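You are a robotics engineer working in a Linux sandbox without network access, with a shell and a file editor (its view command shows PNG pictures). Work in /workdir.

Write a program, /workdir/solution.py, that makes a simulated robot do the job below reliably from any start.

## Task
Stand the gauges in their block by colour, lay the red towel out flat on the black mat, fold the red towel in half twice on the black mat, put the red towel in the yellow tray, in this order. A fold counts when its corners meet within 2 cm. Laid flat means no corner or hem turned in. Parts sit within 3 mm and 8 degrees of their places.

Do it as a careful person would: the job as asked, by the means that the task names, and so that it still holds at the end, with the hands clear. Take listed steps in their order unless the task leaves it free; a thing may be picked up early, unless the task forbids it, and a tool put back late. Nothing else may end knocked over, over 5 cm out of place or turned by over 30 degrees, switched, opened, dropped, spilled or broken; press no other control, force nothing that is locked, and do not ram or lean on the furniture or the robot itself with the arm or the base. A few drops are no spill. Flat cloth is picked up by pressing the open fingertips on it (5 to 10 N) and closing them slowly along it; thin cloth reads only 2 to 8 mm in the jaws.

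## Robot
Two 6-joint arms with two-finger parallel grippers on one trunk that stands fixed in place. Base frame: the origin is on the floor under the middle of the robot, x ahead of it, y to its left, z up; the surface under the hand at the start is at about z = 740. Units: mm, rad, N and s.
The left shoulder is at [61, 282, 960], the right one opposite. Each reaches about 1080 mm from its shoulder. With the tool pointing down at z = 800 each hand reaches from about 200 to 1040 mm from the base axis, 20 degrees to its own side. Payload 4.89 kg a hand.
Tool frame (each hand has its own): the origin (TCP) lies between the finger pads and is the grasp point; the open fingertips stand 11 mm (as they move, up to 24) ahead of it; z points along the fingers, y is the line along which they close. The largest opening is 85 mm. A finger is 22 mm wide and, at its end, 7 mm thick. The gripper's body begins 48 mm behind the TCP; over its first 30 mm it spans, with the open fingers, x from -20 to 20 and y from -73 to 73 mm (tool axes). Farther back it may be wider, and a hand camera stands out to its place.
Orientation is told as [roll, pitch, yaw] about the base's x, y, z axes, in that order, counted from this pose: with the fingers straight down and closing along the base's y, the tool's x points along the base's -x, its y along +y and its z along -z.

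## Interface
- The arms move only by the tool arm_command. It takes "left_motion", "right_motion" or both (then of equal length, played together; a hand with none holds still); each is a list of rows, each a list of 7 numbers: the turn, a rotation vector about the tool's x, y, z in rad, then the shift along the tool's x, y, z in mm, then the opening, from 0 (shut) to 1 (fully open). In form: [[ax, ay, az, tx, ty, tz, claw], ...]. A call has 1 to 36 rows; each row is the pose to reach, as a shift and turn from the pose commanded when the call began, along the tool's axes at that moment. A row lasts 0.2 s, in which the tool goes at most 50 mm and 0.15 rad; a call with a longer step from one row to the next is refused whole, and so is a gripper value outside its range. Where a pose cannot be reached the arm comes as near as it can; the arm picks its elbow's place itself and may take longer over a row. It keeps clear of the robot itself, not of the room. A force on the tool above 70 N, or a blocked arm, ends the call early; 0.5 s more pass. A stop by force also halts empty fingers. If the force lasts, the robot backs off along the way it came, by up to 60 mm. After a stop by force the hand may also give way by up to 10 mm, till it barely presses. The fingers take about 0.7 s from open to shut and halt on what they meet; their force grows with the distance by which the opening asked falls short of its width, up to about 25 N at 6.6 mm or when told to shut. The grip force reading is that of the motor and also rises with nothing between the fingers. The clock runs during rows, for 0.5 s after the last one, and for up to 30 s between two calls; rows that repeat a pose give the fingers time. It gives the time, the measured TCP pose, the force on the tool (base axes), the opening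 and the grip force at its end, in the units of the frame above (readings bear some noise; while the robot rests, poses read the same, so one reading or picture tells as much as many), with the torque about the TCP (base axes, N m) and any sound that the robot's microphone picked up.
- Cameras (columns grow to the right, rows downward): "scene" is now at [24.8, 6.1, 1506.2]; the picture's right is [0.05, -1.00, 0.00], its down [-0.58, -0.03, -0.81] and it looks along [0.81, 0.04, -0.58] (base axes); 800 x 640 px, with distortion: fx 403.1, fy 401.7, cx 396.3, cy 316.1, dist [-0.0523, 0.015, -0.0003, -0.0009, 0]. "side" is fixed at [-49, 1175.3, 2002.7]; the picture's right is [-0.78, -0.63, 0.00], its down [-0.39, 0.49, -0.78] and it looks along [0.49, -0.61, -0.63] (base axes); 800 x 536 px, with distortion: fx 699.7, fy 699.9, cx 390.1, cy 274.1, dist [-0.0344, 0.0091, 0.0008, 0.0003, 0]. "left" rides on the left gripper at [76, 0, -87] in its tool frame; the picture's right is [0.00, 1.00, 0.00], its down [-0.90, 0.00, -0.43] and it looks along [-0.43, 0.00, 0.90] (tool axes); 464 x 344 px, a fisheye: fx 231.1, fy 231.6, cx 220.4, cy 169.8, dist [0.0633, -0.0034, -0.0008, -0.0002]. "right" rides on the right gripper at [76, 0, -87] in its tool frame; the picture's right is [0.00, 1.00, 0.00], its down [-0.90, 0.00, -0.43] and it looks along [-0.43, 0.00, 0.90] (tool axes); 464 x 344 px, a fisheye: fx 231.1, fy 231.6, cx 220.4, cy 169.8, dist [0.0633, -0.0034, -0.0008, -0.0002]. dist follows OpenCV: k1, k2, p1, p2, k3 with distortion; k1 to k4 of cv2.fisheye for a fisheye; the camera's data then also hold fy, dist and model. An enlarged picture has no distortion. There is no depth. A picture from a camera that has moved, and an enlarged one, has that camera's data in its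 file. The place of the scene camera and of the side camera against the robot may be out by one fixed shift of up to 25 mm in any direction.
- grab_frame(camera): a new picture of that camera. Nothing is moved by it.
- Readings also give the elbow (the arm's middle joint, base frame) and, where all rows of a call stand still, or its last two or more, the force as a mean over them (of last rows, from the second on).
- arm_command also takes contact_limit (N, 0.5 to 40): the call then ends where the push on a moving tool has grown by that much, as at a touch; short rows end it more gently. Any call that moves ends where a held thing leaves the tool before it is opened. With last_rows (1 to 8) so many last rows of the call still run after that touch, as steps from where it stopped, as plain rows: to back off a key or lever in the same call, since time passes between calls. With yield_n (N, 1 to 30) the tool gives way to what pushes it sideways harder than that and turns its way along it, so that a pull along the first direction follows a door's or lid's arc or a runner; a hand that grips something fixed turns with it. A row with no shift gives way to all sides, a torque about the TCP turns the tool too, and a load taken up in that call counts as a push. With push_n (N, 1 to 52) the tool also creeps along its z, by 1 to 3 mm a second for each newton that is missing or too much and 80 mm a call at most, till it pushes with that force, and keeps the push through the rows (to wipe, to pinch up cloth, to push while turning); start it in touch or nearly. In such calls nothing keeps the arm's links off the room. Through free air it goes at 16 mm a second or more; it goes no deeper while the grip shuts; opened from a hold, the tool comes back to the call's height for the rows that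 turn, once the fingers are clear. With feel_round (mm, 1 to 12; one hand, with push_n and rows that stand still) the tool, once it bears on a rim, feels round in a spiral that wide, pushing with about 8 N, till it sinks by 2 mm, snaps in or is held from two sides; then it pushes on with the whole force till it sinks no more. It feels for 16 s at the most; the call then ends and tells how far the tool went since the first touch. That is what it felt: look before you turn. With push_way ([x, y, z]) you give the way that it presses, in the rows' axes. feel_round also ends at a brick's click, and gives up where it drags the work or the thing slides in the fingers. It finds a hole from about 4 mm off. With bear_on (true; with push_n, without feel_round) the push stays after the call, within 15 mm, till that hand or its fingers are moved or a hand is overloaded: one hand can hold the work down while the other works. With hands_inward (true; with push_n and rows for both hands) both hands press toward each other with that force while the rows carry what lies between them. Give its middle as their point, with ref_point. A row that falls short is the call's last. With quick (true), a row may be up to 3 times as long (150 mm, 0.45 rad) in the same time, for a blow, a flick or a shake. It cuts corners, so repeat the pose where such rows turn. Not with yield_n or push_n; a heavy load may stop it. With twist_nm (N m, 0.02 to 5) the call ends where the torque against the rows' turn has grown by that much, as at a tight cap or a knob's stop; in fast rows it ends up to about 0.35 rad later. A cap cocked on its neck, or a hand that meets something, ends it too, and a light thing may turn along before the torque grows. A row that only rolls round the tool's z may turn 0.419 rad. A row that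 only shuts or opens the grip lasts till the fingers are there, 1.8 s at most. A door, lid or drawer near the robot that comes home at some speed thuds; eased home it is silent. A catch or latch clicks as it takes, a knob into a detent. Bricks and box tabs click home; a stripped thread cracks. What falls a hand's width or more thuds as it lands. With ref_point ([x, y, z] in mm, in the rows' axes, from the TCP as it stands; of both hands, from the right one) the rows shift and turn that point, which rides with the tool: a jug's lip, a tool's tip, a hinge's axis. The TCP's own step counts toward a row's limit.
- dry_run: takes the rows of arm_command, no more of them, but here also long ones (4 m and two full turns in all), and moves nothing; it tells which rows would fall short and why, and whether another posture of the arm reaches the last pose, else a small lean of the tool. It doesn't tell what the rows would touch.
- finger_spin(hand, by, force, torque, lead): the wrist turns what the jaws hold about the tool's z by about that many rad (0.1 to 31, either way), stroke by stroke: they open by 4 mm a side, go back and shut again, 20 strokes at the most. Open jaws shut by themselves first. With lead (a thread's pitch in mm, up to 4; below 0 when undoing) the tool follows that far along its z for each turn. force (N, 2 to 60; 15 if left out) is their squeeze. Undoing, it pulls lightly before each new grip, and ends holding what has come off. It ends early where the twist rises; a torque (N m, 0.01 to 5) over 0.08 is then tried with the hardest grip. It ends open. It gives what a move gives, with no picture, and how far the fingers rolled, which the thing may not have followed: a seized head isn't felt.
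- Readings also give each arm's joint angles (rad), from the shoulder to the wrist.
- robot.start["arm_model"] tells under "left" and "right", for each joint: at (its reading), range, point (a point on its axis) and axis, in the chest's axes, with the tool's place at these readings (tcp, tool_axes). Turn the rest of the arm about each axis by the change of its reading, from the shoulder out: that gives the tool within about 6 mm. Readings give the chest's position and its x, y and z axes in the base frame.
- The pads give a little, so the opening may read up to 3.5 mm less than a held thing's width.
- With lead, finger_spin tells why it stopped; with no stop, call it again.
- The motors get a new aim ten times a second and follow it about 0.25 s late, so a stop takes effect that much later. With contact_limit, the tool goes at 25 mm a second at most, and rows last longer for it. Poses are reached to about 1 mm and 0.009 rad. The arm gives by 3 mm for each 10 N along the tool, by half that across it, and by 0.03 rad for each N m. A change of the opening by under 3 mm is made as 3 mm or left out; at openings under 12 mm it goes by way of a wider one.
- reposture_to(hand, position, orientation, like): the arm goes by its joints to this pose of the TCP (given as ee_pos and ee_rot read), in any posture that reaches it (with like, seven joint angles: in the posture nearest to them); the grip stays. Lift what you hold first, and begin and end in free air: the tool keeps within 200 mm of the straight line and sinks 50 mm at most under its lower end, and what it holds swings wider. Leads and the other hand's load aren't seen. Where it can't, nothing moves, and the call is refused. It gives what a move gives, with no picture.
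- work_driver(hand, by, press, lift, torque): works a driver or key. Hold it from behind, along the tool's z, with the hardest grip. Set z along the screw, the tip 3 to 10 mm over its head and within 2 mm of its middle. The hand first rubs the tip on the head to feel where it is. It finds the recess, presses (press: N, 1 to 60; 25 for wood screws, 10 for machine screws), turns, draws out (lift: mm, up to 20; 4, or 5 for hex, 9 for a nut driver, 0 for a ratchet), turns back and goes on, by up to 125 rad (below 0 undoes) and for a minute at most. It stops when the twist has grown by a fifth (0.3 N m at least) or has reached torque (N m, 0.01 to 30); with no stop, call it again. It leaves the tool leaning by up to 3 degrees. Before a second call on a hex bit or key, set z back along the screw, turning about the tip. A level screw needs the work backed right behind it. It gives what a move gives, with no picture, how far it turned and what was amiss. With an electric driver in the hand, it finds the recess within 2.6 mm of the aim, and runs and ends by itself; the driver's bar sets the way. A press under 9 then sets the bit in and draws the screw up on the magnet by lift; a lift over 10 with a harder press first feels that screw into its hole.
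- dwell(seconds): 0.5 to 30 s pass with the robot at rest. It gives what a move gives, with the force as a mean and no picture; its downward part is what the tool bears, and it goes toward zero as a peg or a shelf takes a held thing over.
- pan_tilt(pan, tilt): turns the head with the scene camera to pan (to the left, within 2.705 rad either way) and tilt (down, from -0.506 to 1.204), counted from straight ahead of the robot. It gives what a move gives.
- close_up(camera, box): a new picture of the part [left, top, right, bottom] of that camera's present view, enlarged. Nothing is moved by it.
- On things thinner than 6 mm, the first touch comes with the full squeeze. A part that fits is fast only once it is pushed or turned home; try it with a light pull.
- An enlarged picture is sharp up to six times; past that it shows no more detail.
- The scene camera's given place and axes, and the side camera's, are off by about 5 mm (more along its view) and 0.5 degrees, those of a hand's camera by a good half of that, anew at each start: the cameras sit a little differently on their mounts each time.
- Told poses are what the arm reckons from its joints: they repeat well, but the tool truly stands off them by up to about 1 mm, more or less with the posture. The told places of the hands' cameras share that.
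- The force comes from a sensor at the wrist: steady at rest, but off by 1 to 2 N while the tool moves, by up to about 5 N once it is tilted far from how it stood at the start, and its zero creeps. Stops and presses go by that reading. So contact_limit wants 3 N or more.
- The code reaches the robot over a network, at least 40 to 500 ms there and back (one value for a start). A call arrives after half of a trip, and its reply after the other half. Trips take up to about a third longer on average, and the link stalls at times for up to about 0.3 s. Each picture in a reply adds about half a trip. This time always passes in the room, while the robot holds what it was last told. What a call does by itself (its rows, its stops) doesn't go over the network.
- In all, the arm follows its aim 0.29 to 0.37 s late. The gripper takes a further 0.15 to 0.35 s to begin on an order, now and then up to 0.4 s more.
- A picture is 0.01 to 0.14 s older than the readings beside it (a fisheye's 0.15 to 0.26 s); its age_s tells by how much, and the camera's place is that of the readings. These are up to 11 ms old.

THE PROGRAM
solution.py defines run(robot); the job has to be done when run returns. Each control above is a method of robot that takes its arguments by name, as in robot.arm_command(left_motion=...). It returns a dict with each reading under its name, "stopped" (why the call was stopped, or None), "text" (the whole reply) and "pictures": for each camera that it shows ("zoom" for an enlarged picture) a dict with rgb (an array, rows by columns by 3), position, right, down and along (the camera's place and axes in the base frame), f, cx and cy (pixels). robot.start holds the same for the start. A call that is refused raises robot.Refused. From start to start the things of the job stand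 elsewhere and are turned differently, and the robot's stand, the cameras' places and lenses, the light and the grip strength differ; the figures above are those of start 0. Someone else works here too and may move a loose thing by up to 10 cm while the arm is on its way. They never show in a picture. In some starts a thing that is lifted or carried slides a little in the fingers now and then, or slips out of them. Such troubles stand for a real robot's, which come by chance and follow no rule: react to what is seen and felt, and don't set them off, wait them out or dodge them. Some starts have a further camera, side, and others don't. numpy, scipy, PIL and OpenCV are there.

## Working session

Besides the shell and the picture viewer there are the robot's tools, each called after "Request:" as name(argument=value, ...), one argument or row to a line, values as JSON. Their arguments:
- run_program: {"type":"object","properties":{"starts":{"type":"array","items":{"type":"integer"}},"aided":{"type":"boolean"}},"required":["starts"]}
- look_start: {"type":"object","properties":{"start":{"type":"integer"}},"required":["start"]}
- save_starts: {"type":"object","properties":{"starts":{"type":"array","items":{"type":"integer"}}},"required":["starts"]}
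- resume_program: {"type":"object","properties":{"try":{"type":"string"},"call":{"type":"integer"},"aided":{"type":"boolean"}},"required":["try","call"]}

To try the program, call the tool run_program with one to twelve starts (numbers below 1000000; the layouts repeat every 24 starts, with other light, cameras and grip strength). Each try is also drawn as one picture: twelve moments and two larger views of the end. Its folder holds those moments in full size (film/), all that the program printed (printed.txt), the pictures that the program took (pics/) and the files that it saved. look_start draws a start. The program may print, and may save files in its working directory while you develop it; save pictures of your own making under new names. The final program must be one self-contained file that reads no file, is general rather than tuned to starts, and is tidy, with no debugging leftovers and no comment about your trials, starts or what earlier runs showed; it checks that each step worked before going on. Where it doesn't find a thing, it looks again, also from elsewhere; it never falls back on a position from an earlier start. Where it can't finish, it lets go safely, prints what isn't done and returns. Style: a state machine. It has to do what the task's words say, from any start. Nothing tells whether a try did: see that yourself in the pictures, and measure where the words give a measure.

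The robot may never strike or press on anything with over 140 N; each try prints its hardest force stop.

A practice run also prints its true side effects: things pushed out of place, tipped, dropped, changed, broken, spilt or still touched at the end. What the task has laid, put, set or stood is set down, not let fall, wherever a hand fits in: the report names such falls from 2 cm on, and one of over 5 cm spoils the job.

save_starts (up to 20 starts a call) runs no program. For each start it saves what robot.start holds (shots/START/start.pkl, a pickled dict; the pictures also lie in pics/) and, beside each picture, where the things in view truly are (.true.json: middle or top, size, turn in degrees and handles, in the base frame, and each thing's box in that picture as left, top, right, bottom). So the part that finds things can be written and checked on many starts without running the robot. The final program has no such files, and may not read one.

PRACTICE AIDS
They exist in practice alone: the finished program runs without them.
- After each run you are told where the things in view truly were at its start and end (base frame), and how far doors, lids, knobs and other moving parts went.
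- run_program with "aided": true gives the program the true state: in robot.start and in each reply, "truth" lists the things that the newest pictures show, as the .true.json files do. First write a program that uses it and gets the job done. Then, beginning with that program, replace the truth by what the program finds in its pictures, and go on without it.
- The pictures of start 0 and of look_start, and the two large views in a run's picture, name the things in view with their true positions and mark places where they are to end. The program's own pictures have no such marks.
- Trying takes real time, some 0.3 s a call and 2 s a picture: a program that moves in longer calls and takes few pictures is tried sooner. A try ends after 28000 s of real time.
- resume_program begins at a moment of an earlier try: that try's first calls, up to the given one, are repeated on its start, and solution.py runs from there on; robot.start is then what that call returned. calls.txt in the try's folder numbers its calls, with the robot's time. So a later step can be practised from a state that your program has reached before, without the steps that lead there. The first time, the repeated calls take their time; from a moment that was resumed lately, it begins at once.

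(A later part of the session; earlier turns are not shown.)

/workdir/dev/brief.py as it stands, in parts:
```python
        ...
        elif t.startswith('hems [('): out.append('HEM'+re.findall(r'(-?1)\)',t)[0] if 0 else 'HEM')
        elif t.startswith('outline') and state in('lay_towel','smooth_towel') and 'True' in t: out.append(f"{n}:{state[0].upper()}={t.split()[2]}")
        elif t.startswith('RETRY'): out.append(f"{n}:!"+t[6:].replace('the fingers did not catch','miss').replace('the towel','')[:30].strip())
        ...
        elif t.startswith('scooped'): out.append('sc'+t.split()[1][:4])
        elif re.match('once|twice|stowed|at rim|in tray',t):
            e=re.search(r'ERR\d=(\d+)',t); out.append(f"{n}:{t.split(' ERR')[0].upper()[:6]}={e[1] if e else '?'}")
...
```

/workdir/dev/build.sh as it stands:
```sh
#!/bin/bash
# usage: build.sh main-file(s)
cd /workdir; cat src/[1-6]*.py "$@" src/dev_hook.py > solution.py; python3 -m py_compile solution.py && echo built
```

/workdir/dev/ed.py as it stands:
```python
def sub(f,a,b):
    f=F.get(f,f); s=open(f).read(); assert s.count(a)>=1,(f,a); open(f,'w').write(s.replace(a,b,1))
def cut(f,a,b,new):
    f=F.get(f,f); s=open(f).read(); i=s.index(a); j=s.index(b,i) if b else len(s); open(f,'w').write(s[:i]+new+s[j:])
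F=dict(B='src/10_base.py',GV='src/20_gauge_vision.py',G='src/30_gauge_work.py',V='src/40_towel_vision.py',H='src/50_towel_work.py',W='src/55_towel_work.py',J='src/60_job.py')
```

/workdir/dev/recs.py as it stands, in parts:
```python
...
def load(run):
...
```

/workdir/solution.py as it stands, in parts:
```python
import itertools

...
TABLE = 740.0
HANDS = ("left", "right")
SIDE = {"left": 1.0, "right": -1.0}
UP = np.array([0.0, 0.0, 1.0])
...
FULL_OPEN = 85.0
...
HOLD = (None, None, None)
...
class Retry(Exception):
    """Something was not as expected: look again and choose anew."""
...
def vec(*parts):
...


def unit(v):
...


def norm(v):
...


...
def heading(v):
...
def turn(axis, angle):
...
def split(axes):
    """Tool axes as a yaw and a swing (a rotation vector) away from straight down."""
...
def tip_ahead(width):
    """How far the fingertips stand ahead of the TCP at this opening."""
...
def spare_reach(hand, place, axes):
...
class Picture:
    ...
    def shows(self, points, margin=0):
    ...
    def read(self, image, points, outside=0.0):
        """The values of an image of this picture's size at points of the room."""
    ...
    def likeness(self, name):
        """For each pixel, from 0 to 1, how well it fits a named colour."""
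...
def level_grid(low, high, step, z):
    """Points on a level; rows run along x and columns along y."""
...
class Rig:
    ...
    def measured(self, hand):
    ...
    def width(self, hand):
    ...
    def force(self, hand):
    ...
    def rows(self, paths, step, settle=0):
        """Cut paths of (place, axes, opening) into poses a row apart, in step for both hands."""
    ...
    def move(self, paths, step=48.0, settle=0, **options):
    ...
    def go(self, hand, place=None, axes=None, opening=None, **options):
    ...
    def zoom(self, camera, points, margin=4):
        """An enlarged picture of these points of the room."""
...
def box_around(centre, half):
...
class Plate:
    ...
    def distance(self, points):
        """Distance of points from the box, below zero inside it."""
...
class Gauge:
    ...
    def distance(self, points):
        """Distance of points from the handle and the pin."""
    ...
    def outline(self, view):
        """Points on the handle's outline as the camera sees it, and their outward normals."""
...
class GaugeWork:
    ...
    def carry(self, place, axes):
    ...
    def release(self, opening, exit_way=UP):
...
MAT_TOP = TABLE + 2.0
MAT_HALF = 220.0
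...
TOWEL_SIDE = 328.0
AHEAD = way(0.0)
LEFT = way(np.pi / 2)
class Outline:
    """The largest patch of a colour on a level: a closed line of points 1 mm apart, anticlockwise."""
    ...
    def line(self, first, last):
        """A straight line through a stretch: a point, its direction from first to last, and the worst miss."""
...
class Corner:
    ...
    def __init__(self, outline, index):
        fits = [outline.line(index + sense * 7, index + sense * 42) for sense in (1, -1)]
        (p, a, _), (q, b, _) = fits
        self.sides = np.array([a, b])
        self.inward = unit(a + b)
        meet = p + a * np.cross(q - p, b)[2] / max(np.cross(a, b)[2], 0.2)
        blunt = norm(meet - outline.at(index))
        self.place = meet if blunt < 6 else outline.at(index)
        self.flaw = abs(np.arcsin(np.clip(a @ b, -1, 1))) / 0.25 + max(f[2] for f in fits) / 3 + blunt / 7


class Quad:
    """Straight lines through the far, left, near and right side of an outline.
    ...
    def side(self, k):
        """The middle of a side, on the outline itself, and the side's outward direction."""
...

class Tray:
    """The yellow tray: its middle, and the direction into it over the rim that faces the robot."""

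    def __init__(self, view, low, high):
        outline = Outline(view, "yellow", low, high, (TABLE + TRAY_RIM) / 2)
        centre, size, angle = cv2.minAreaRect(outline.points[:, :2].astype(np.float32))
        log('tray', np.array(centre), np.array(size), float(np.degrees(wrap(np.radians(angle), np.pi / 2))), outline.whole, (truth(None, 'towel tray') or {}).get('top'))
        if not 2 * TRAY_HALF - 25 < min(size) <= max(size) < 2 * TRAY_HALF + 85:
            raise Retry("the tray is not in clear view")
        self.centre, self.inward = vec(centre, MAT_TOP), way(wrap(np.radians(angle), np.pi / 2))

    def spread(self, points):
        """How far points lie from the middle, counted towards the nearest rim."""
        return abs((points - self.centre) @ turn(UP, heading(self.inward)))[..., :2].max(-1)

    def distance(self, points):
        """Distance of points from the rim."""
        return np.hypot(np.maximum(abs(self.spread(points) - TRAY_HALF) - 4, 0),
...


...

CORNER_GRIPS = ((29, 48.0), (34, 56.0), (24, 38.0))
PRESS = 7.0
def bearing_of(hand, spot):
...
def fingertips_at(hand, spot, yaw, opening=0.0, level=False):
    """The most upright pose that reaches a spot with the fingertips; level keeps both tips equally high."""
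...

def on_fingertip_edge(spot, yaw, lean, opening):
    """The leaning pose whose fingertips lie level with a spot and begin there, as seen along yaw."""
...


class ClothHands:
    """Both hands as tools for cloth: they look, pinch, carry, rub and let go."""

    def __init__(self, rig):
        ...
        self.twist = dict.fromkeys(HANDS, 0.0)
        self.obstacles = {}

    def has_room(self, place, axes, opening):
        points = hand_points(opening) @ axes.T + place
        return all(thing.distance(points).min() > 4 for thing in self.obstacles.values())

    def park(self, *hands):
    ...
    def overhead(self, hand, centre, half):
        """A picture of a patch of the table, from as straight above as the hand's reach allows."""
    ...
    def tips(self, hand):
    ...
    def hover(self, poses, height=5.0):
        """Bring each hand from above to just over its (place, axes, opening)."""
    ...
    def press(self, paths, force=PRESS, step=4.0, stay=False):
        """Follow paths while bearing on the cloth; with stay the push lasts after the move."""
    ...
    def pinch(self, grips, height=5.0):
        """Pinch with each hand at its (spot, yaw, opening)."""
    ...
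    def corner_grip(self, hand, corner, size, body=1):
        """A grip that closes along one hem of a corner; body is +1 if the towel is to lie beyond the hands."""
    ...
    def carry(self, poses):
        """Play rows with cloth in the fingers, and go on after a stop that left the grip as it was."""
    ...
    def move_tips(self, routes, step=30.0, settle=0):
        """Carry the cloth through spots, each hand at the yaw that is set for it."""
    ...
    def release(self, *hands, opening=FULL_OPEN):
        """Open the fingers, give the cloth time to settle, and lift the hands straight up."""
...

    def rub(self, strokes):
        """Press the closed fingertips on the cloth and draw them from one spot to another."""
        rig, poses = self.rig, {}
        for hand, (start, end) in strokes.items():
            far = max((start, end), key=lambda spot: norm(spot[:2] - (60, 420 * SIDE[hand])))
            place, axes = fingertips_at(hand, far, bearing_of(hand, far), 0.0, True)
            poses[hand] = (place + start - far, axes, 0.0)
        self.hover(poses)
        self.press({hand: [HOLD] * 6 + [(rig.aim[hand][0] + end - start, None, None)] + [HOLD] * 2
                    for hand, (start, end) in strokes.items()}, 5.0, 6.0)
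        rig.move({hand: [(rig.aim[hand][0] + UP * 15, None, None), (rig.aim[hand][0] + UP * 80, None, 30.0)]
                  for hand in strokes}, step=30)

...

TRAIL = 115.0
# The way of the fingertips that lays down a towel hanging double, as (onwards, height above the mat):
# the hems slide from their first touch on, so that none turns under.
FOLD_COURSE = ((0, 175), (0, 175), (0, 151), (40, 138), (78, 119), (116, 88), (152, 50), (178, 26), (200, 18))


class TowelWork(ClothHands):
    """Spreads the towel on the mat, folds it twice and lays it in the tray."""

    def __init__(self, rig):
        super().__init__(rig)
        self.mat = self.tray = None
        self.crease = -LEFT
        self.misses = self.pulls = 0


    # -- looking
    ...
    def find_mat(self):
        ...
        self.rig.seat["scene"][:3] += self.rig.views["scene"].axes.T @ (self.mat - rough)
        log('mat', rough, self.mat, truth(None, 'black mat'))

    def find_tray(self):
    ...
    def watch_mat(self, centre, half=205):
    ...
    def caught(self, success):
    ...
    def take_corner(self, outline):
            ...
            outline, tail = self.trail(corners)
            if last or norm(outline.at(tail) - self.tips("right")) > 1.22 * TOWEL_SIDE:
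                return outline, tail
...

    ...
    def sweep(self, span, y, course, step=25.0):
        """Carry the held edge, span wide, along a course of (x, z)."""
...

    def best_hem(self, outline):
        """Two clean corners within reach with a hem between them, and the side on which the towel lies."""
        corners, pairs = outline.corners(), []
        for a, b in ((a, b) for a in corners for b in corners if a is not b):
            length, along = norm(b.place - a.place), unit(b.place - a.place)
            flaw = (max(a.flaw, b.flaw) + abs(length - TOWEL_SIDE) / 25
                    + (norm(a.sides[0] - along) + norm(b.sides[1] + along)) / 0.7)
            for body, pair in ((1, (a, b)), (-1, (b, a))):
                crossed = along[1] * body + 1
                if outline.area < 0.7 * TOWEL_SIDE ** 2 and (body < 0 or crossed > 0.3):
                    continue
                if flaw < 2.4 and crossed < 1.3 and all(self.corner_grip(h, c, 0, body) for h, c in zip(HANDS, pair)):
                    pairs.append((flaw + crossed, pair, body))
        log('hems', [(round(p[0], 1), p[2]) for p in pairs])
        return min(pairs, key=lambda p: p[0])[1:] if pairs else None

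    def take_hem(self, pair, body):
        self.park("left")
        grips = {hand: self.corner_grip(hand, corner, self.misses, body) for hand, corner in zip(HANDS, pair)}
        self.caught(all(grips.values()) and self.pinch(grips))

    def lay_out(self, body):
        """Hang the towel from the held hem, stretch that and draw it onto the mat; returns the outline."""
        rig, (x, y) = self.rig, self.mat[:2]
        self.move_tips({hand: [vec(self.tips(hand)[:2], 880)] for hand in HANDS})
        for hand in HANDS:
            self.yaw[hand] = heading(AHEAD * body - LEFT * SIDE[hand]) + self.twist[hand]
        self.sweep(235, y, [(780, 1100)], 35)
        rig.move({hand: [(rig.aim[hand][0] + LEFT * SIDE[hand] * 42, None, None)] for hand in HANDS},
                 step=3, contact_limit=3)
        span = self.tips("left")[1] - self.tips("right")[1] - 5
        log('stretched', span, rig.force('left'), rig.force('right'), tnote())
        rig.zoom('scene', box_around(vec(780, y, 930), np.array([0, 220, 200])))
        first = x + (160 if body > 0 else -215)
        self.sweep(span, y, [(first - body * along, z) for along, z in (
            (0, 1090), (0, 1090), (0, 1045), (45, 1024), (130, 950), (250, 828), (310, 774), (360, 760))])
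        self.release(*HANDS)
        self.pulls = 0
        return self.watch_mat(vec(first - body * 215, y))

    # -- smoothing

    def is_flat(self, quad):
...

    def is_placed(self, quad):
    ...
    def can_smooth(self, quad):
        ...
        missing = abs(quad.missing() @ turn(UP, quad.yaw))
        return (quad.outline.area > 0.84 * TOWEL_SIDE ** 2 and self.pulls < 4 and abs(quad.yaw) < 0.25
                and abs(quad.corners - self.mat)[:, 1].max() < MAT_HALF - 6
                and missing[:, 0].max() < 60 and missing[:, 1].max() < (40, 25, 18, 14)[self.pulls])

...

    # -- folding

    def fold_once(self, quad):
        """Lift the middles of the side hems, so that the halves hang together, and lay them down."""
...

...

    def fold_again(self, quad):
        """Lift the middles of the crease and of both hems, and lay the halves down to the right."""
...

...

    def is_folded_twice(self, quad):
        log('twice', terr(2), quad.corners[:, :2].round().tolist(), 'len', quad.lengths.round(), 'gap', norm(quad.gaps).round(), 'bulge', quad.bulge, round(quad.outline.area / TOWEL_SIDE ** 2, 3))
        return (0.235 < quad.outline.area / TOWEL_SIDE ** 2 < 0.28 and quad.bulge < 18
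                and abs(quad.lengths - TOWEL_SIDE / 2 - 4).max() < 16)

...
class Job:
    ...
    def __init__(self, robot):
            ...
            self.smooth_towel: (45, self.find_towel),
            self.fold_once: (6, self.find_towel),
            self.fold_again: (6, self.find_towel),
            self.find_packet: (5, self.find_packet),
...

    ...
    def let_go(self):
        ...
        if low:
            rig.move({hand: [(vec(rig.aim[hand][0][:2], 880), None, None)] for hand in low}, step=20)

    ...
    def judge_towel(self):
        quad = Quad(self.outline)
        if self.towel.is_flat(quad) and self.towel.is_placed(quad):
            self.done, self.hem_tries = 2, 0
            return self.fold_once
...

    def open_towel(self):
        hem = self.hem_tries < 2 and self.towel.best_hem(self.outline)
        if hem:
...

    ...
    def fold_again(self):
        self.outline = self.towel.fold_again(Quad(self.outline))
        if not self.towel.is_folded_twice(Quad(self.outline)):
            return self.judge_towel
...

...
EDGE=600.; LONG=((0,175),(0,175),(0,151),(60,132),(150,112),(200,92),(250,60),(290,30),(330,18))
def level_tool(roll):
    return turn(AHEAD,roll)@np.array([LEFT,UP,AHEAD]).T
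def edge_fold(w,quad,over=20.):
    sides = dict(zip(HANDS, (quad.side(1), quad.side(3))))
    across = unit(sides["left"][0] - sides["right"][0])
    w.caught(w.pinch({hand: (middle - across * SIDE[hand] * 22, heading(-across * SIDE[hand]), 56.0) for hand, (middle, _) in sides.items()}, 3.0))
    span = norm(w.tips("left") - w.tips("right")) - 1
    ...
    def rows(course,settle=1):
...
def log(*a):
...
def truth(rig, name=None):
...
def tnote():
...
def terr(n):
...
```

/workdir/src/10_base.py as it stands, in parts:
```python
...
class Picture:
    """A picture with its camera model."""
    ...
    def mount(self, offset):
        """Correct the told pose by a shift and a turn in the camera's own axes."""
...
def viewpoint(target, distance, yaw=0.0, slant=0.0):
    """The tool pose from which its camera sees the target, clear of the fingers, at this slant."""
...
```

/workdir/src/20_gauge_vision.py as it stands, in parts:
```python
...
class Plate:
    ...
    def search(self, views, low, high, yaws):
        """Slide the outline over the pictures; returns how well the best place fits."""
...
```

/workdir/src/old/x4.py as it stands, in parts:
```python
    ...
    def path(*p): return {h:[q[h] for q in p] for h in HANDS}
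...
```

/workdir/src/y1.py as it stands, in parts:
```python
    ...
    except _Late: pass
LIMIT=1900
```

View /workdir/dev/v.png

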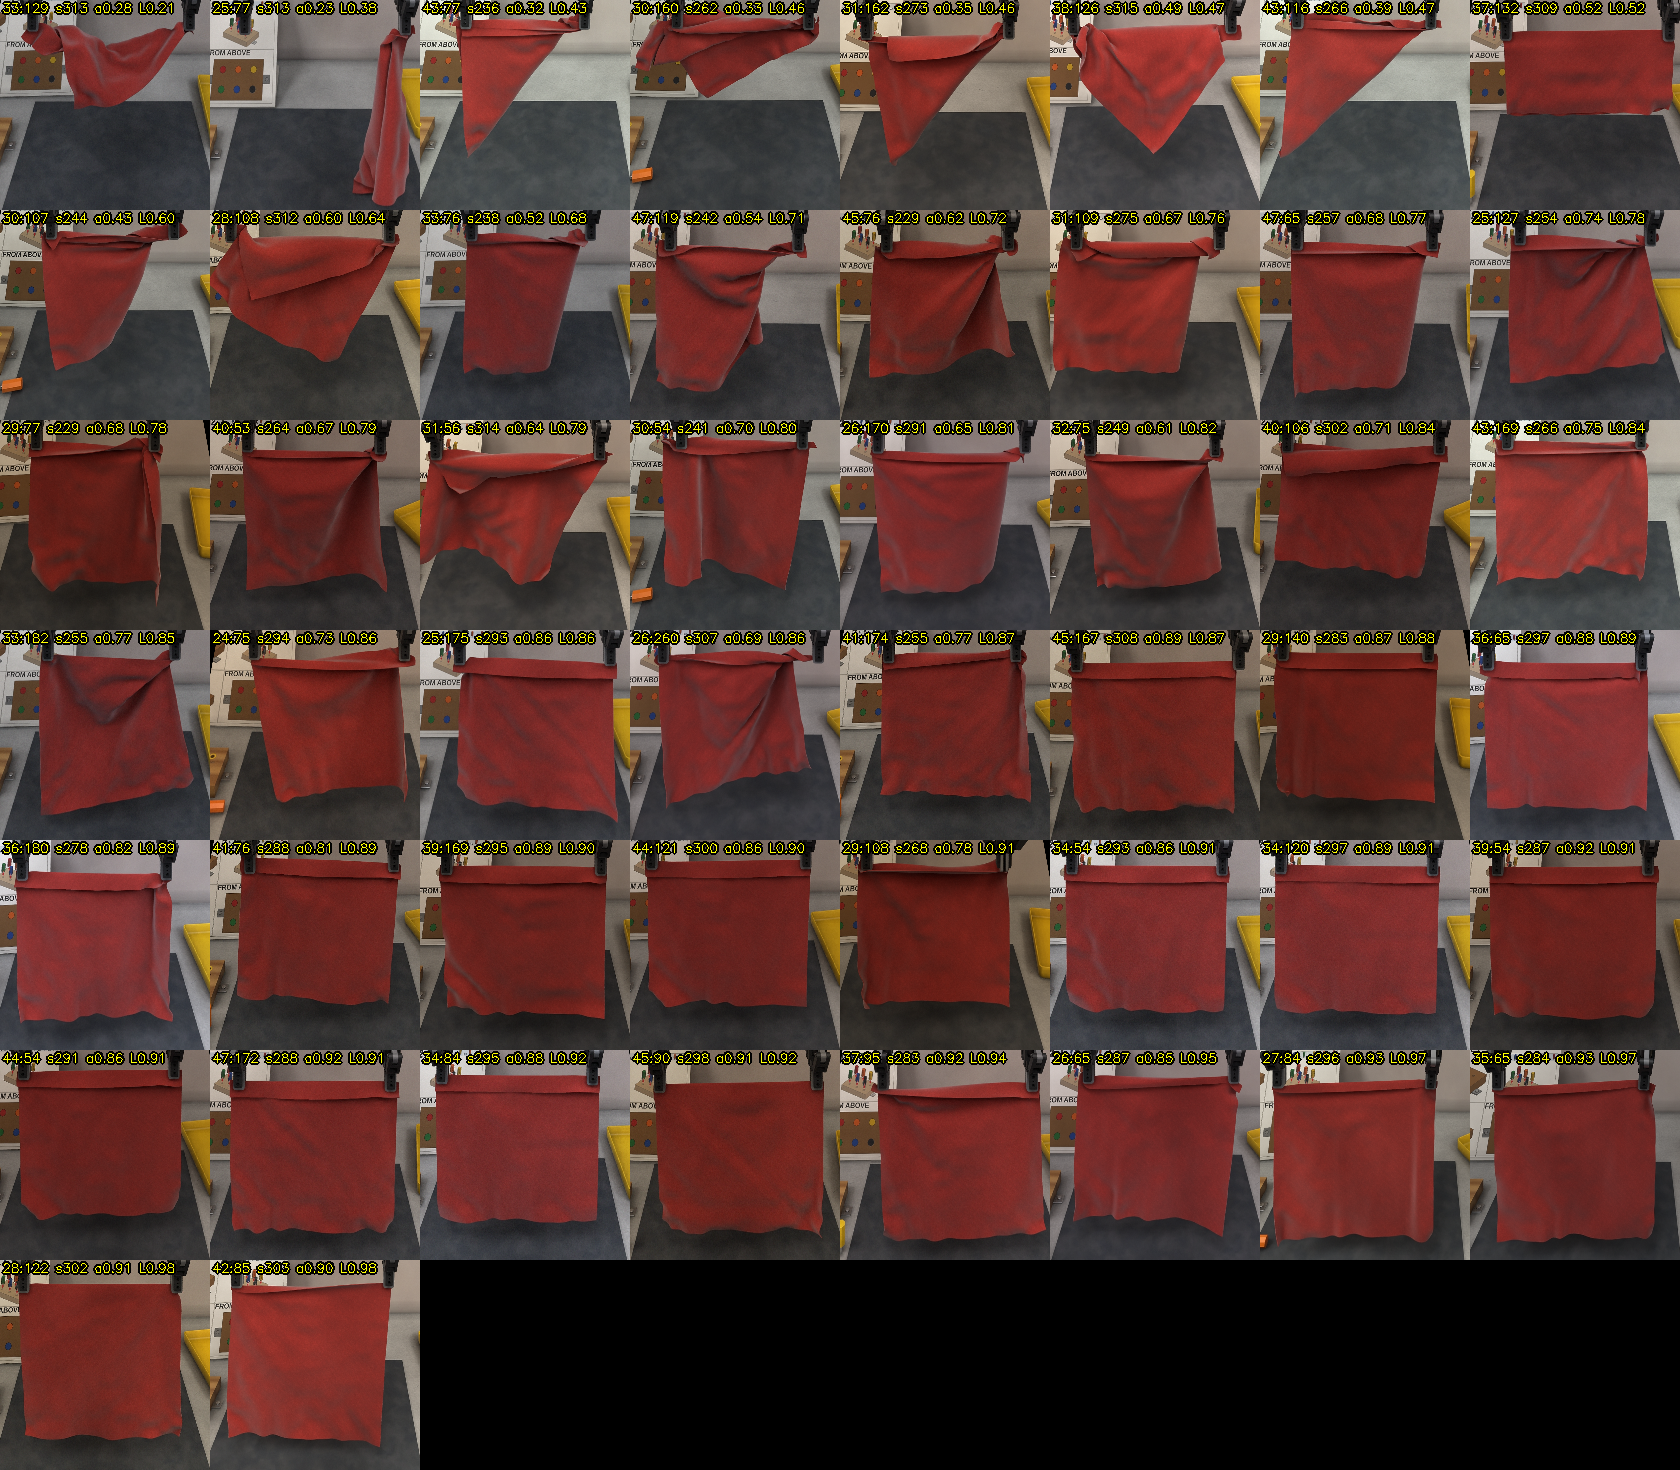

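```bash
cd /workdir; cp -r src src_bak_2045; cat > /tmp/e.py <<'EOF'
exec(open('dev/ed.py').read())
# ---- vision
sub('V','''        self.sides = np.array([a, b])
''','''        self.index, self.sides = index, np.array([a, b])
''')
sub('V','''class Tray:''','''def find_table_edge(view, mat):
    """The x of the table's front edge: the sharpest change of brightness in front of the mat."""
    front = mat[0] - MAT_HALF
    grid = level_grid((front - 80, mat[1] - 100), (front - 9, mat[1] + 100), 0.5, TABLE)
    profile = np.median(view.read(view.rgb.astype(np.float32), grid, np.nan), axis=1)
    change = np.nan_to_num(norm(ndimage.gaussian_filter1d(profile, 1.5, axis=0, order=1, mode="nearest")))
    if change.max() < 1.0:
        raise Retry("the table's edge is not in clear view")
    return grid[change.argmax(), 0, 0]


def hanging_area(view, top):
    """The share of the towel that shows when it hangs across the view from about this point."""
    grid = level_grid((-350, -210), (30, 210), 2.0, 0.0)[..., ::-1] + top
    return (view.read(view.likeness("towel"), grid) > 0.5).sum() * 4 / TOWEL_SIDE ** 2


class Tray:''')
# ---- hands
sub('H','((29, 48.0), (34, 56.0), (24, 38.0))','((24, 38.0), (30, 48.0), (36, 58.0))')
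cut('H','def on_fingertip_edge','class ClothHands','''def level_tool(roll):
    """Tool axes with the fingers pointing ahead; at no roll they close from above and below."""
    return turn(AHEAD, roll) @ np.array([LEFT, UP, AHEAD]).T


''')
sub('H','''        self.obstacles = {}
''','''        self.obstacles = {}
        self.edge = None
''')
sub('H','''        return all(thing.distance(points).min() > 4 for thing in self.obstacles.values())
''','''        on_table = points[points[:, 2] < points[:, 2].min() + 3, 0].min() > self.edge - 4
        return on_table and all(thing.distance(points).min() > 4 for thing in self.obstacles.values())
''')
sub('H','''    def rub(self, strokes):
        """Press the closed fingertips on the cloth and draw them from one spot to another."""
        rig, poses = self.rig, {}
        for hand, (start, end) in strokes.items():
            far = max((start, end), key=lambda spot: norm(spot[:2] - (60, 420 * SIDE[hand])))
            place, axes = fingertips_at(hand, far, bearing_of(hand, far), 0.0, True)
            poses[hand] = (place + start - far, axes, 0.0)
        self.hover(poses)
        self.press({hand: [HOLD] * 6 + [(rig.aim[hand][0] + end - start, None, None)] + [HOLD] * 2
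                    for hand, (start, end) in strokes.items()}, 5.0, 6.0)
        rig.move(''','''    def rub(self, strokes, brush=False):
        """Draw the closed fingertips from one spot to another, bearing on the cloth.

        With brush they pass just over the cloth instead, and press on it only at the end.
        """
        rig, poses = self.rig, {}
        for hand, (start, end) in strokes.items():
            far = max((start, end), key=lambda spot: norm(spot[:2] - (60, 420 * SIDE[hand])))
            place, axes = fingertips_at(hand, far, bearing_of(hand, far), 0.0, True)
            poses[hand] = (place + start - far, axes, 0.0)
        self.hover(poses, 3.5)
        ends = {hand: [(rig.aim[hand][0] + end - start, None, None)] for hand, (start, end) in strokes.items()}
        if brush:
            rig.move(ends, step=6, settle=1)
        self.press({hand: [HOLD] * 6 + ends[hand] * (not brush) + [HOLD] * 2 for hand in strokes}, 5.0, 6.0)
        rig.move(''')
# ---- work
sub('W','''(200, 18))

''','''(200, 18))
# The same, counted from the table's edge, so that the hems come to hang over it.
EDGE_COURSE = ((-12, 180), (-12, 180), (-12, 180), (-12, 122), (4, 118), (30, 100), (62, 70), (97, 34), (122, 18))
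# The same for four layers, which have to be drawn farther before the lowest one lies taut.
LONG_COURSE = ((0, 175), (0, 175), (0, 151), (60, 132), (150, 112), (200, 92), (250, 60), (290, 30), (330, 18))

''')
sub('W','''        self.misses = self.pulls = 0

''','''        self.misses = self.pulls = 0
        self.touched = np.zeros(4, int)
''')
sub('W','''        log('mat', rough, self.mat, truth(None, 'black mat'))
''','''        self.edge = find_table_edge(self.overhead("left", self.mat - AHEAD * (MAT_HALF + 40), 140), self.mat)
        log('mat', rough, self.mat, truth(None, 'black mat'), 'edge', self.edge)
''')
sub('W','> 1.22 * TOWEL_SIDE','> 1.19 * TOWEL_SIDE')
cut('W','    def best_hem','    # -- smoothing','''    def best_hem(self, outline):
        """Two clean corners within reach with a straight hem between them, and the side on which the towel lies."""
        corners, hems = outline.corners(), []
        for a, b in itertools.permutations(corners, 2):
            length, along = norm(b.place - a.place), unit(b.place - a.place)
            run = (b.index - a.index) % len(outline.points)
            if not 0.8 * TOWEL_SIDE < length < 1.07 * TOWEL_SIDE or run > 1.2 * length:
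                continue
            inward = np.cross(UP, along)
            flaw = ((a.flaw + b.flaw) / 2 + abs(length - TOWEL_SIDE + 8) / 30
                    + outline.line(a.index + 10, a.index + run - 10)[2] / 10
                    + (norm(a.sides[0] - along) + norm(b.sides[1] + along)) / 0.7)
            ends = [copy.copy(a), copy.copy(b)]
            ends[0].inward, ends[1].inward = unit(inward + along), unit(inward - along)
            for body, pair in ((1, ends), (-1, ends[::-1])):
                crossed = along[1] * body + 1
                if outline.area < 0.6 * TOWEL_SIDE ** 2 and (body < 0 or crossed > 0.3):
                    continue
                if flaw < 3.6 and crossed < 1.25 and all(self.corner_grip(h, c, 0, body) for h, c in zip(HANDS, pair)):
                    hems.append((flaw + crossed / 3, pair, body))
        log('hems', [(round(p[0], 1), p[2], p[1][0].place[:2].round().tolist(), p[1][1].place[:2].round().tolist()) for p in hems])
        return min(hems, key=lambda hem: hem[0])[1:] if hems else None

    def take_hem(self, pair, body):
        self.park("left")
        grips = {hand: self.corner_grip(hand, corner, self.misses, body) for hand, corner in zip(HANDS, pair)}
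        self.caught(all(grips.values()) and self.pinch(grips))

    def stretch(self, body, untwist):
        """Hang the towel from the held hem and draw that taut; returns the share of the towel that shows."""
        rig, top = self.rig, vec(780, self.mat[1], 1100)
        for hand in HANDS:
            self.yaw[hand] = heading(AHEAD * body - LEFT * SIDE[hand]) + self.twist[hand]
        self.yaw["right"] += untwist
        self.sweep(215, top[1], [top[::2]], 35)
        rig.move({hand: [(rig.aim[hand][0] + LEFT * SIDE[hand] * 52, None, None)] for hand in HANDS},
                 step=3, contact_limit=3)
        area = hanging_area(rig.zoom("scene", box_around(top - UP * 170, vec(0, 220, 200))), top)
        log('stretched', self.tips("left")[1] - self.tips("right")[1] - 5, untwist, area, rig.force('left'), rig.force('right'), tnote())
        return area

    def lay_out(self, body):
        """Stretch the held hem, turning a twist out of it, and draw the towel onto the mat; returns the outline."""
        x, y = self.mat[:2]
        self.move_tips({hand: [vec(self.tips(hand)[:2], 880)] for hand in HANDS})
        areas = {}
        for untwist in (0.0, np.pi / 2, -np.pi / 2):
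            areas[untwist] = self.stretch(body, untwist)
            if not 0.42 < max(areas.values()) < 0.8:
                break
        if max(areas.values()) > areas[untwist] + 0.02:
            self.stretch(body, max(areas, key=areas.get))
        span = self.tips("left")[1] - self.tips("right")[1] - 5
        first = x + (160 if body > 0 else -215)
        self.sweep(span, y, [(first - body * along, z) for along, z in (
            (0, 1090), (0, 1090), (0, 1045), (45, 1024), (130, 950), (250, 828), (310, 774), (360, 760))])
        self.release(*HANDS)
        self.pulls, self.touched = 0, np.zeros(4, int)
        return self.watch_mat(vec(first - body * 215, y))

''')
sub('B','import itertools','import copy\nimport itertools')
sub('W','''self.pulls < 4 and''','''self.pulls < 5 and''')
sub('W','(40, 25, 18, 14)[self.pulls]','(40, 25, 20, 20, 14)[self.pulls]')
cut('W','    # -- folding','    def is_folded_twice','''    def blunt_corners(self, quad):
        """The corners of an open towel whose tips may stand up or be turned in, and have not been seen to."""
        if quad.outline.area < 0.965 * TOWEL_SIDE ** 2 or quad.lengths.min() < TOWEL_SIDE - 10:
            return []
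        gaps = norm(quad.gaps)
        return [k for k in range(4) if 30 > gaps[k] > (3.8, 9.0, 99.0)[self.touched[k]]]

    def turn_out(self, quad):
        """Brush blunt corners outwards; where that has not helped the tip lies underneath, so roll it out."""
        blunt = self.blunt_corners(quad)
        brush = self.touched[blunt].min() == 0
        strokes = {}
        for k in blunt:
            corner, inward = quad.corners[k], unit(quad.centre - quad.corners[k])
            if brush == (self.touched[k] == 0) and (not strokes or k + blunt[0] == 3 or k == 3 - first):
                first = k
                inset = 2 * norm(quad.gaps[k]) + 3
                strokes[HANDS[k // 2]] = ((corner + inward * 55, corner + inward * 3) if brush else
                                          (corner + inward * inset, corner + inward * (inset + 26)))
                self.touched[k] += 1
        log('turn out', brush, list(strokes), blunt, norm(quad.gaps).round())
        self.rub(strokes, brush)
        return self.watch_mat(quad.centre)

    # -- folding

    def fold_once(self, quad):
        """Lift the middles of the side hems, so that the halves hang together, and lay them on the mat.

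        Returns whether the halves are equally long; the fingers keep their hold.
        """
        sides = dict(zip(HANDS, (quad.side(1), quad.side(3))))
        across = unit(sides["left"][0] - sides["right"][0])
        self.caught(self.pinch({hand: (middle - across * SIDE[hand] * 22, heading(-across * SIDE[hand]), 56.0)
                                for hand, (middle, _) in sides.items()}, 3.0))
        self.span = norm(self.tips("left") - self.tips("right")) - 1
        self.move_tips({hand: [vec(self.tips(hand)[:2], 925)] for hand in HANDS}, 25)
        self.yaw = {hand: -SIDE[hand] * np.pi / 2 for hand in HANDS}
        x, y = self.mat[0] - 215, self.mat[1] + np.clip(30 - self.mat[1], -40, 40)
        self.sweep(self.span, y, [(x, 925)] + [(x + along, MAT_TOP + up) for along, up in FOLD_COURSE])
        middle = vec(x + 110, y, MAT_TOP)
        view = self.rig.zoom("scene", box_around(middle, vec(120, 190, 0)))
        points = Outline(view, "towel", middle[:2] - (130, 220), middle[:2] + (130, 220)).points
        lengths = [self.tips(hand)[0] - points[abs(points[:, 1] - self.tips(hand)[1]) < 14, 0].min(initial=x + 400)
                   for hand in HANDS]
        log('halves', terr(1), np.array(lengths), tnote())
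        return all(abs(length - HALF_BELOW_GRIP) < 11 for length in lengths)

    def bring_to_edge(self):
        """Lay the folded towel down anew with its hems over the table's edge, where both can be taken at once."""
        x, y = (self.tips("left") + self.tips("right"))[:2] / 2
        self.sweep(self.span, y, [(x - 25, MAT_TOP + 100), (x - 75, MAT_TOP + 178)]
                   + [(self.edge + along, MAT_TOP + up) for along, up in EDGE_COURSE])
        self.release(*HANDS)
        return self.watch_mat(vec(self.edge + 70, y), 160)

    def is_at_edge(self, quad):
        """Whether the towel lies folded once, with its hems hanging over the table's edge."""
        log('once', terr(1), quad.corners[:, :2].round().tolist(), 'len', quad.lengths.round(), 'gap', norm(quad.gaps).round(), 'bulge', quad.bulge, tnote())
        return (abs(quad.corners[[0, 3], 0] - self.edge - 146).max() < 12 and quad.bulge < 14
                and quad.corners[[1, 2], 0].max() < self.edge and abs(quad.lengths[[0, 2]] - TOWEL_SIDE).max() < 14)

    def clamp_hems(self, y):
        """Close the right hand's fingers, from above and below, on the hems that hang over the table's edge."""
        rig, axes, opening = self.rig, level_tool(0.0), 70.0
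        x = self.edge - 60
        rig.move({"right": [(vec(x, y - 100, 900), axes, opening), (vec(x, y, 800), None, None),
                            (vec(x, y, MAT_TOP), None, None)]}, step=40, settle=2)
        goal = vec(self.edge - 4 - tip_ahead(0), y, MAT_TOP)
        rig.go("right", goal, axes, step=8, settle=2)
        if norm(rig.measured("right")[0] - goal) > 3:
            raise Retry("a hand did not get to the towel")
        rig.move({"right": [(None, None, opening * share) for share in vec(np.linspace(1, 0, 7)[1:], 0, 0, 0)]})
        log('clamped', rig.measured('right')[0], rig.width('right'), rig.force('right'), tnote())
        return rig.width("right") > 1.7

    def fold_again(self, quad):
        """Lift the middles of the crease and of both hems, and lay the halves on the mat towards the right."""
        rig = self.rig
        hem, crease = quad.corners[[1, 2]].mean(0), quad.corners[[0, 3]].mean(0)
        crease[0] = quad.side(0)[0][0]
        self.park("left")
        self.caught(self.clamp_hems(hem[1] - CLAMP_ASIDE))
        self.caught(self.pinch({"left": (crease - AHEAD * 13, 0.0, 52.0)}, 5.0))
        near, far = rig.aim["right"][0] * [1, 1, 0] + UP * MAT_TOP, self.tips("left") * [1, 1, 0] + UP * MAT_TOP
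        first = min(self.mat[1] + 190, 275.0) - near[1]
        course = [(0, 0, 60), (40, 0, 180), (40, 0, 180)] + [(72, first - along, up) for along, up in LONG_COURSE]
        rolls = [0.0] * 3 + [1.42 * np.interp(up, (26, 50, 119, 151), (1, 0.8, 0.2, 0)) for _, up in LONG_COURSE]
        self.carry(rig.rows({"left": [(*fingertips_at("left", far + shift, 0.0), None) for shift in course],
                             "right": [(near + shift + UP * 4, level_tool(roll), None)
                                       for shift, roll in zip(course, rolls)]}, 25, 2))
        log('laid', terr(2), rig.width('right'), rig.measured('right')[0] - near - course[-1], self.tips('left') - far - course[-1], tnote())
        rig.move({"right": [(None, None, 16.0)], "left": [(None, None, FULL_OPEN)]}, settle=6)
        rig.move({"right": [(rig.aim["right"][0] - AHEAD * 60, None, None)],
                  "left": [(rig.aim["left"][0] + UP * 70, None, None)]}, step=10, settle=1)
        self.park(*HANDS)
        return self.watch_mat((near + far) / 2 + course[-1] + LEFT * 65, 140)

''')
sub('W','''TRAIL = 115.0
''','''TRAIL = 115.0
HALF_BELOW_GRIP = 146.0
CLAMP_ASIDE = 6.0
''')
sub('W','''        self.mat = self.tray = None
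        self.crease = -LEFT
''','''        self.mat = self.tray = self.span = None
        self.crease = -LEFT
''')
sub('W',"round(quad.outline.area / TOWEL_SIDE ** 2, 3))\n        return (0.235","round(quad.outline.area / TOWEL_SIDE ** 2, 3), tnote())\n        return (0.235")
sub('W','''            if brush == (self.touched[k] == 0) and (not strokes or k + blunt[0] == 3 or k == 3 - first):
                first = k
''','''            if brush == (self.touched[k] == 0) and HANDS[k // 2] not in strokes:
''')
# ---- job
sub('J','''            self.fold_once: (6, self.find_towel),
''','''            self.turn_out_corners: (40, self.find_towel),
            self.fold_once: (7, self.find_towel),
            self.bring_to_edge: (7, self.find_towel),
''')
sub('J','''        if self.towel.is_flat(quad) and self.towel.is_placed(quad):
''','''        flat = self.towel.is_flat(quad)
        if self.towel.blunt_corners(quad):
            return self.turn_out_corners
        if flat and self.towel.is_placed(quad):
''')
sub('J','self.hem_tries < 2','self.hem_tries < 3')
cut('J','    def fold_once','    def fold_again','''    def turn_out_corners(self):
        self.outline = self.towel.turn_out(Quad(self.outline))
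        return self.judge_towel

    def fold_once(self):
        if self.towel.fold_once(Quad(self.outline)):
            return self.bring_to_edge
        self.towel.release(*HANDS)
        return self.find_towel

    def bring_to_edge(self):
        self.outline = self.towel.bring_to_edge()
        return self.fold_again if self.towel.is_at_edge(Quad(self.outline)) else self.judge_towel

''')
sub('J','''        self.outline = self.towel.fold_again(Quad(self.outline))
''','''        self.outline, self.towel.crease = self.towel.fold_again(Quad(self.outline)), -LEFT
''')
sub('J','''            rig.move({hand: [(vec(rig.aim[hand][0][:2], 880), None, None)] for hand in low}, step=20)''',
'''            backs = {hand: rig.aim[hand][0] - rig.aim[hand][1][:, 2] * 45 for hand in low}
            rig.move({hand: [(back, None, None), (vec(back[:2], 890), None, None)] for hand, back in backs.items()},
                     step=20)''')
EOF
python3 /tmp/e.py && dev/build.sh src/y1.py && cat > dev/h4.py <<'EOF'
import sys,pickle,numpy as np,cv2; sys.path[:0]=['/workdir','/workdir/dev']
import solution as S
S.log=lambda *a:None
L=pickle.load(open('/workdir/dev/lays.pkl','rb'))
w=S.TowelWork(None); w.edge=600
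for name,n,my,o,C,img in L:
    a=o.area/328**2
    got=[]; S.log=lambda *x:got.append(x)
    h=w.best_hem(o)
    def ok(h): 
        d=[S.norm(C[:,:2]-np.array(p)) for p in h[2:]]; return f"{h[0]}/{h[1]}:{d[0].argmin()}{d[1].argmin()}({d[0].min():.0f},{d[1].min():.0f})"+('S' if abs(h[2][0]-h[3][0])>200 else 'F' if h[2][0]>800 else 'N')
    if a<0.9: print(name[2],name[-2:],n,my,round(a,2),[ok(h) for h in sorted(got[-1][1])])
for my in (-70,-20,30,80,130):
    y=my+np.clip(30-my,-40,40); first=min(my+190,275)
    print(my,y,[round(S.spare_reach('right',S.vec(*p),S.level_tool(r))) for p,r in (((540,y-100,900),0),((540,y,742),0),((573,y,742),0),((645,first,921),0),((645,first-330,764),1.42),((585,first-330,764),1.42))],
      [round(float(S.norm(S.split(S.fingertips_at('left',S.vec(*p),0.0)[1])[1])),2) for p in ((804,first,917),(804,first-200,834),(804,first-330,760))])
EOF
python3 dev/h4.py
```

```text
built
0 24 75 30.0 0.86 ['2.3/1:12(7,4)S', '3.1/1:23(4,11)N']
0 25 77 -20.0 0.37 []
0 25 127 -20.0 0.78 []
0 25 175 -20.0 0.86 ['2.9/-1:12(16,21)F', '3.4/1:03(7,18)N']
0 26 170 30.0 0.81 ['1.8/1:32(2,5)S']
0 26 260 30.0 0.86 ['3.8/1:21(20,3)S']
0 28 108 -20.0 0.64 ['2.6/-1:32(6,6)N']
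0 32 75 30.0 0.82 ['3.0/1:10(3,4)S']
0 37 132 -20.0 0.52 ['2.1/1:30(4,1)F']
0 38 126 -70.0 0.46 []
0 40 53 30.0 0.79 []
0 40 106 30.0 0.84 ['2.2/-1:12(7,10)F', '3.5/-1:23(10,8)S', '3.6/1:32(8,10)S']
1 29 77 -20.0 0.78 ['2.9/-1:10(15,35)F']
1 29 140 -20.0 0.88 ['2.8/-1:32(26,3)F', '3.2/1:12(8,3)S']
1 30 54 30.0 0.8 ['2.9/-1:03(6,6)S', '3.0/1:30(6,6)S']
1 30 107 30.0 0.6 []
1 30 160 30.0 0.45 []
1 31 56 30.0 0.79 []
1 31 109 30.0 0.75 []
1 31 162 30.0 0.46 []
1 33 76 30.0 0.68 ['2.3/1:30(1,23)S', '3.7/-1:21(103,43)S', '3.9/1:12(43,103)S']
1 33 129 30.0 0.21 []
1 33 182 30.0 0.85 []
1 36 65 -20.0 0.89 ['1.4/-1:32(4,3)F', '3.1/1:01(13,22)N', '3.2/1:12(22,3)S']
1 36 180 -20.0 0.88 ['1.7/-1:10(5,3)F', '2.7/1:23(16,7)N', '3.0/1:30(7,3)S', '3.3/-1:21(16,5)S', '3.3/1:12(5,16)S']
1 39 169 30.0 0.9 ['1.9/-1:32(8,3)F', '3.6/-1:21(3,14)S', '3.6/1:12(14,3)S', '3.7/1:30(8,27)S']
1 41 76 30.0 0.89 ['1.5/-1:10(6,6)F', '3.1/-1:03(6,9)S', '3.1/1:30(9,6)S', '3.4/1:23(17,9)N']
1 41 174 30.0 0.87 ['2.0/-1:03(4,5)F', '3.0/1:01(4,14)S', '3.3/1:12(14,18)N']
1 43 77 80.0 0.42 []
1 43 116 80.0 0.47 []
1 43 169 80.0 0.84 []
1 45 76 -20.0 0.72 ['3.3/-1:23(1,7)F']
1 45 167 -20.0 0.87 ['1.7/-1:30(17,4)F', '3.0/1:10(10,4)S']
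1 47 65 30.0 0.76 ['3.9/1:32(8,2)S']
1 47 119 30.0 0.71 ['3.3/1:23(4,16)S']
-70 -30 [185, 128, 147, 103, 12, 12] [0.0, 0.0, 0.24]
-20 20 [165, 100, 117, 85, 12, 12] [0.0, 0.0, 0.12]
30 30 [157, 95, 112, 70, 12, 12] [0.0, 0.0, 0.04]
80 40 [149, 90, 107, 45, 12, 12] [0.0, 0.0, 0.0]
130 90 [116, 70, 85, 40, 12, 12] [0.0, 0.0, 0.0]
```

```bash
cd /workdir; cat > /tmp/e.py <<'EOF'
exec(open('dev/ed.py').read())
sub('W','flaw < 3.6','flaw < 4.1')
sub('W','inset = 2 * norm(quad.gaps[k]) + 3','inset = 2 * norm(quad.gaps[k]) + 7')
sub('W','''        self.rub(strokes, brush)
''','''        self.park(*(hand for hand in HANDS if hand not in strokes))
        self.rub(strokes, brush)
''')
sub('src/y1.py','LIMIT=1900','LIMIT=1700')
sub('dev/brief.py',"""        elif t.startswith('outline') and state in('lay_towel','smooth_towel')""","""        elif t.startswith('stretched'): out.append('a'+t.split()[3][2:])
        elif t.startswith('turn out'): out.append(('BR' if 'True' in t else 'ROLL')+re.sub(r'[ .]','',t[t.rindex('['):]))
        elif t.startswith('halves'): out.append('H'+t.split()[1][5:]+re.sub(r'\\.\\d*| ','',t[t.index('['):t.index(']')+1]))
        elif t.startswith('clamped'): out.append('c'+t[t.index(']')+2:].split()[0][:3])
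        elif t.startswith('outline') and state in('lay_towel','smooth_towel')""")
sub('dev/brief.py',"'once|twice|","'once|laid|twice|")
EOF
python3 /tmp/e.py && dev/build.sh src/y1.py
python3 - <<'EOF'
import sys,glob,re,numpy as np,cv2; sys.path[:0]=['/workdir','/workdir/dev']
import recs, solution as S
for run in sorted(glob.glob('runs/031_start*')):
    name=run.split('/')[1]; R=recs.load(name); L=open(run+'/log.txt').read()
    seat=np.array(eval(re.search(r'seat (\[.*?\])',L).group(1)))/[1,1,1,57,57,57]
    my=float(re.search(r"'top': \[850.0, (.*?),",L).group(1))
    r=[r for r in R if 'zoom' in r['reply']['pictures']][6]
    z=dict(r['reply']['pictures']['zoom']); z['rgb']=cv2.imread(z['file'])[:,:,::-1]; v=S.Picture(z).mount(seat)
    try: print(name,r['n'],S.find_table_edge(v,S.vec(850,my,742)),v.shows(S.vec(550,my,740)),end=' | ')
    except Exception as e: print(name,e)
print(S.viewpoint(S.vec(590,30,742),2.05*140,0,0.25)[0])
EOF
```

```text
built
031_start29 19 601.0 True | 031_start30 19 600.0 True | 031_start31 19 600.5 True | 031_start33 19 601.0 True | 031_start34 19 603.5 True | 031_start36 19 600.5 True | 031_start39 19 600.0 True | 031_start41 19 601.0 True | 031_start43 19 601.0 True | 031_start44 19 601.0 True | 031_start45 19 600.0 True | 031_start47 19 599.5 True | [599.24827121  30.         936.98500924]
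```

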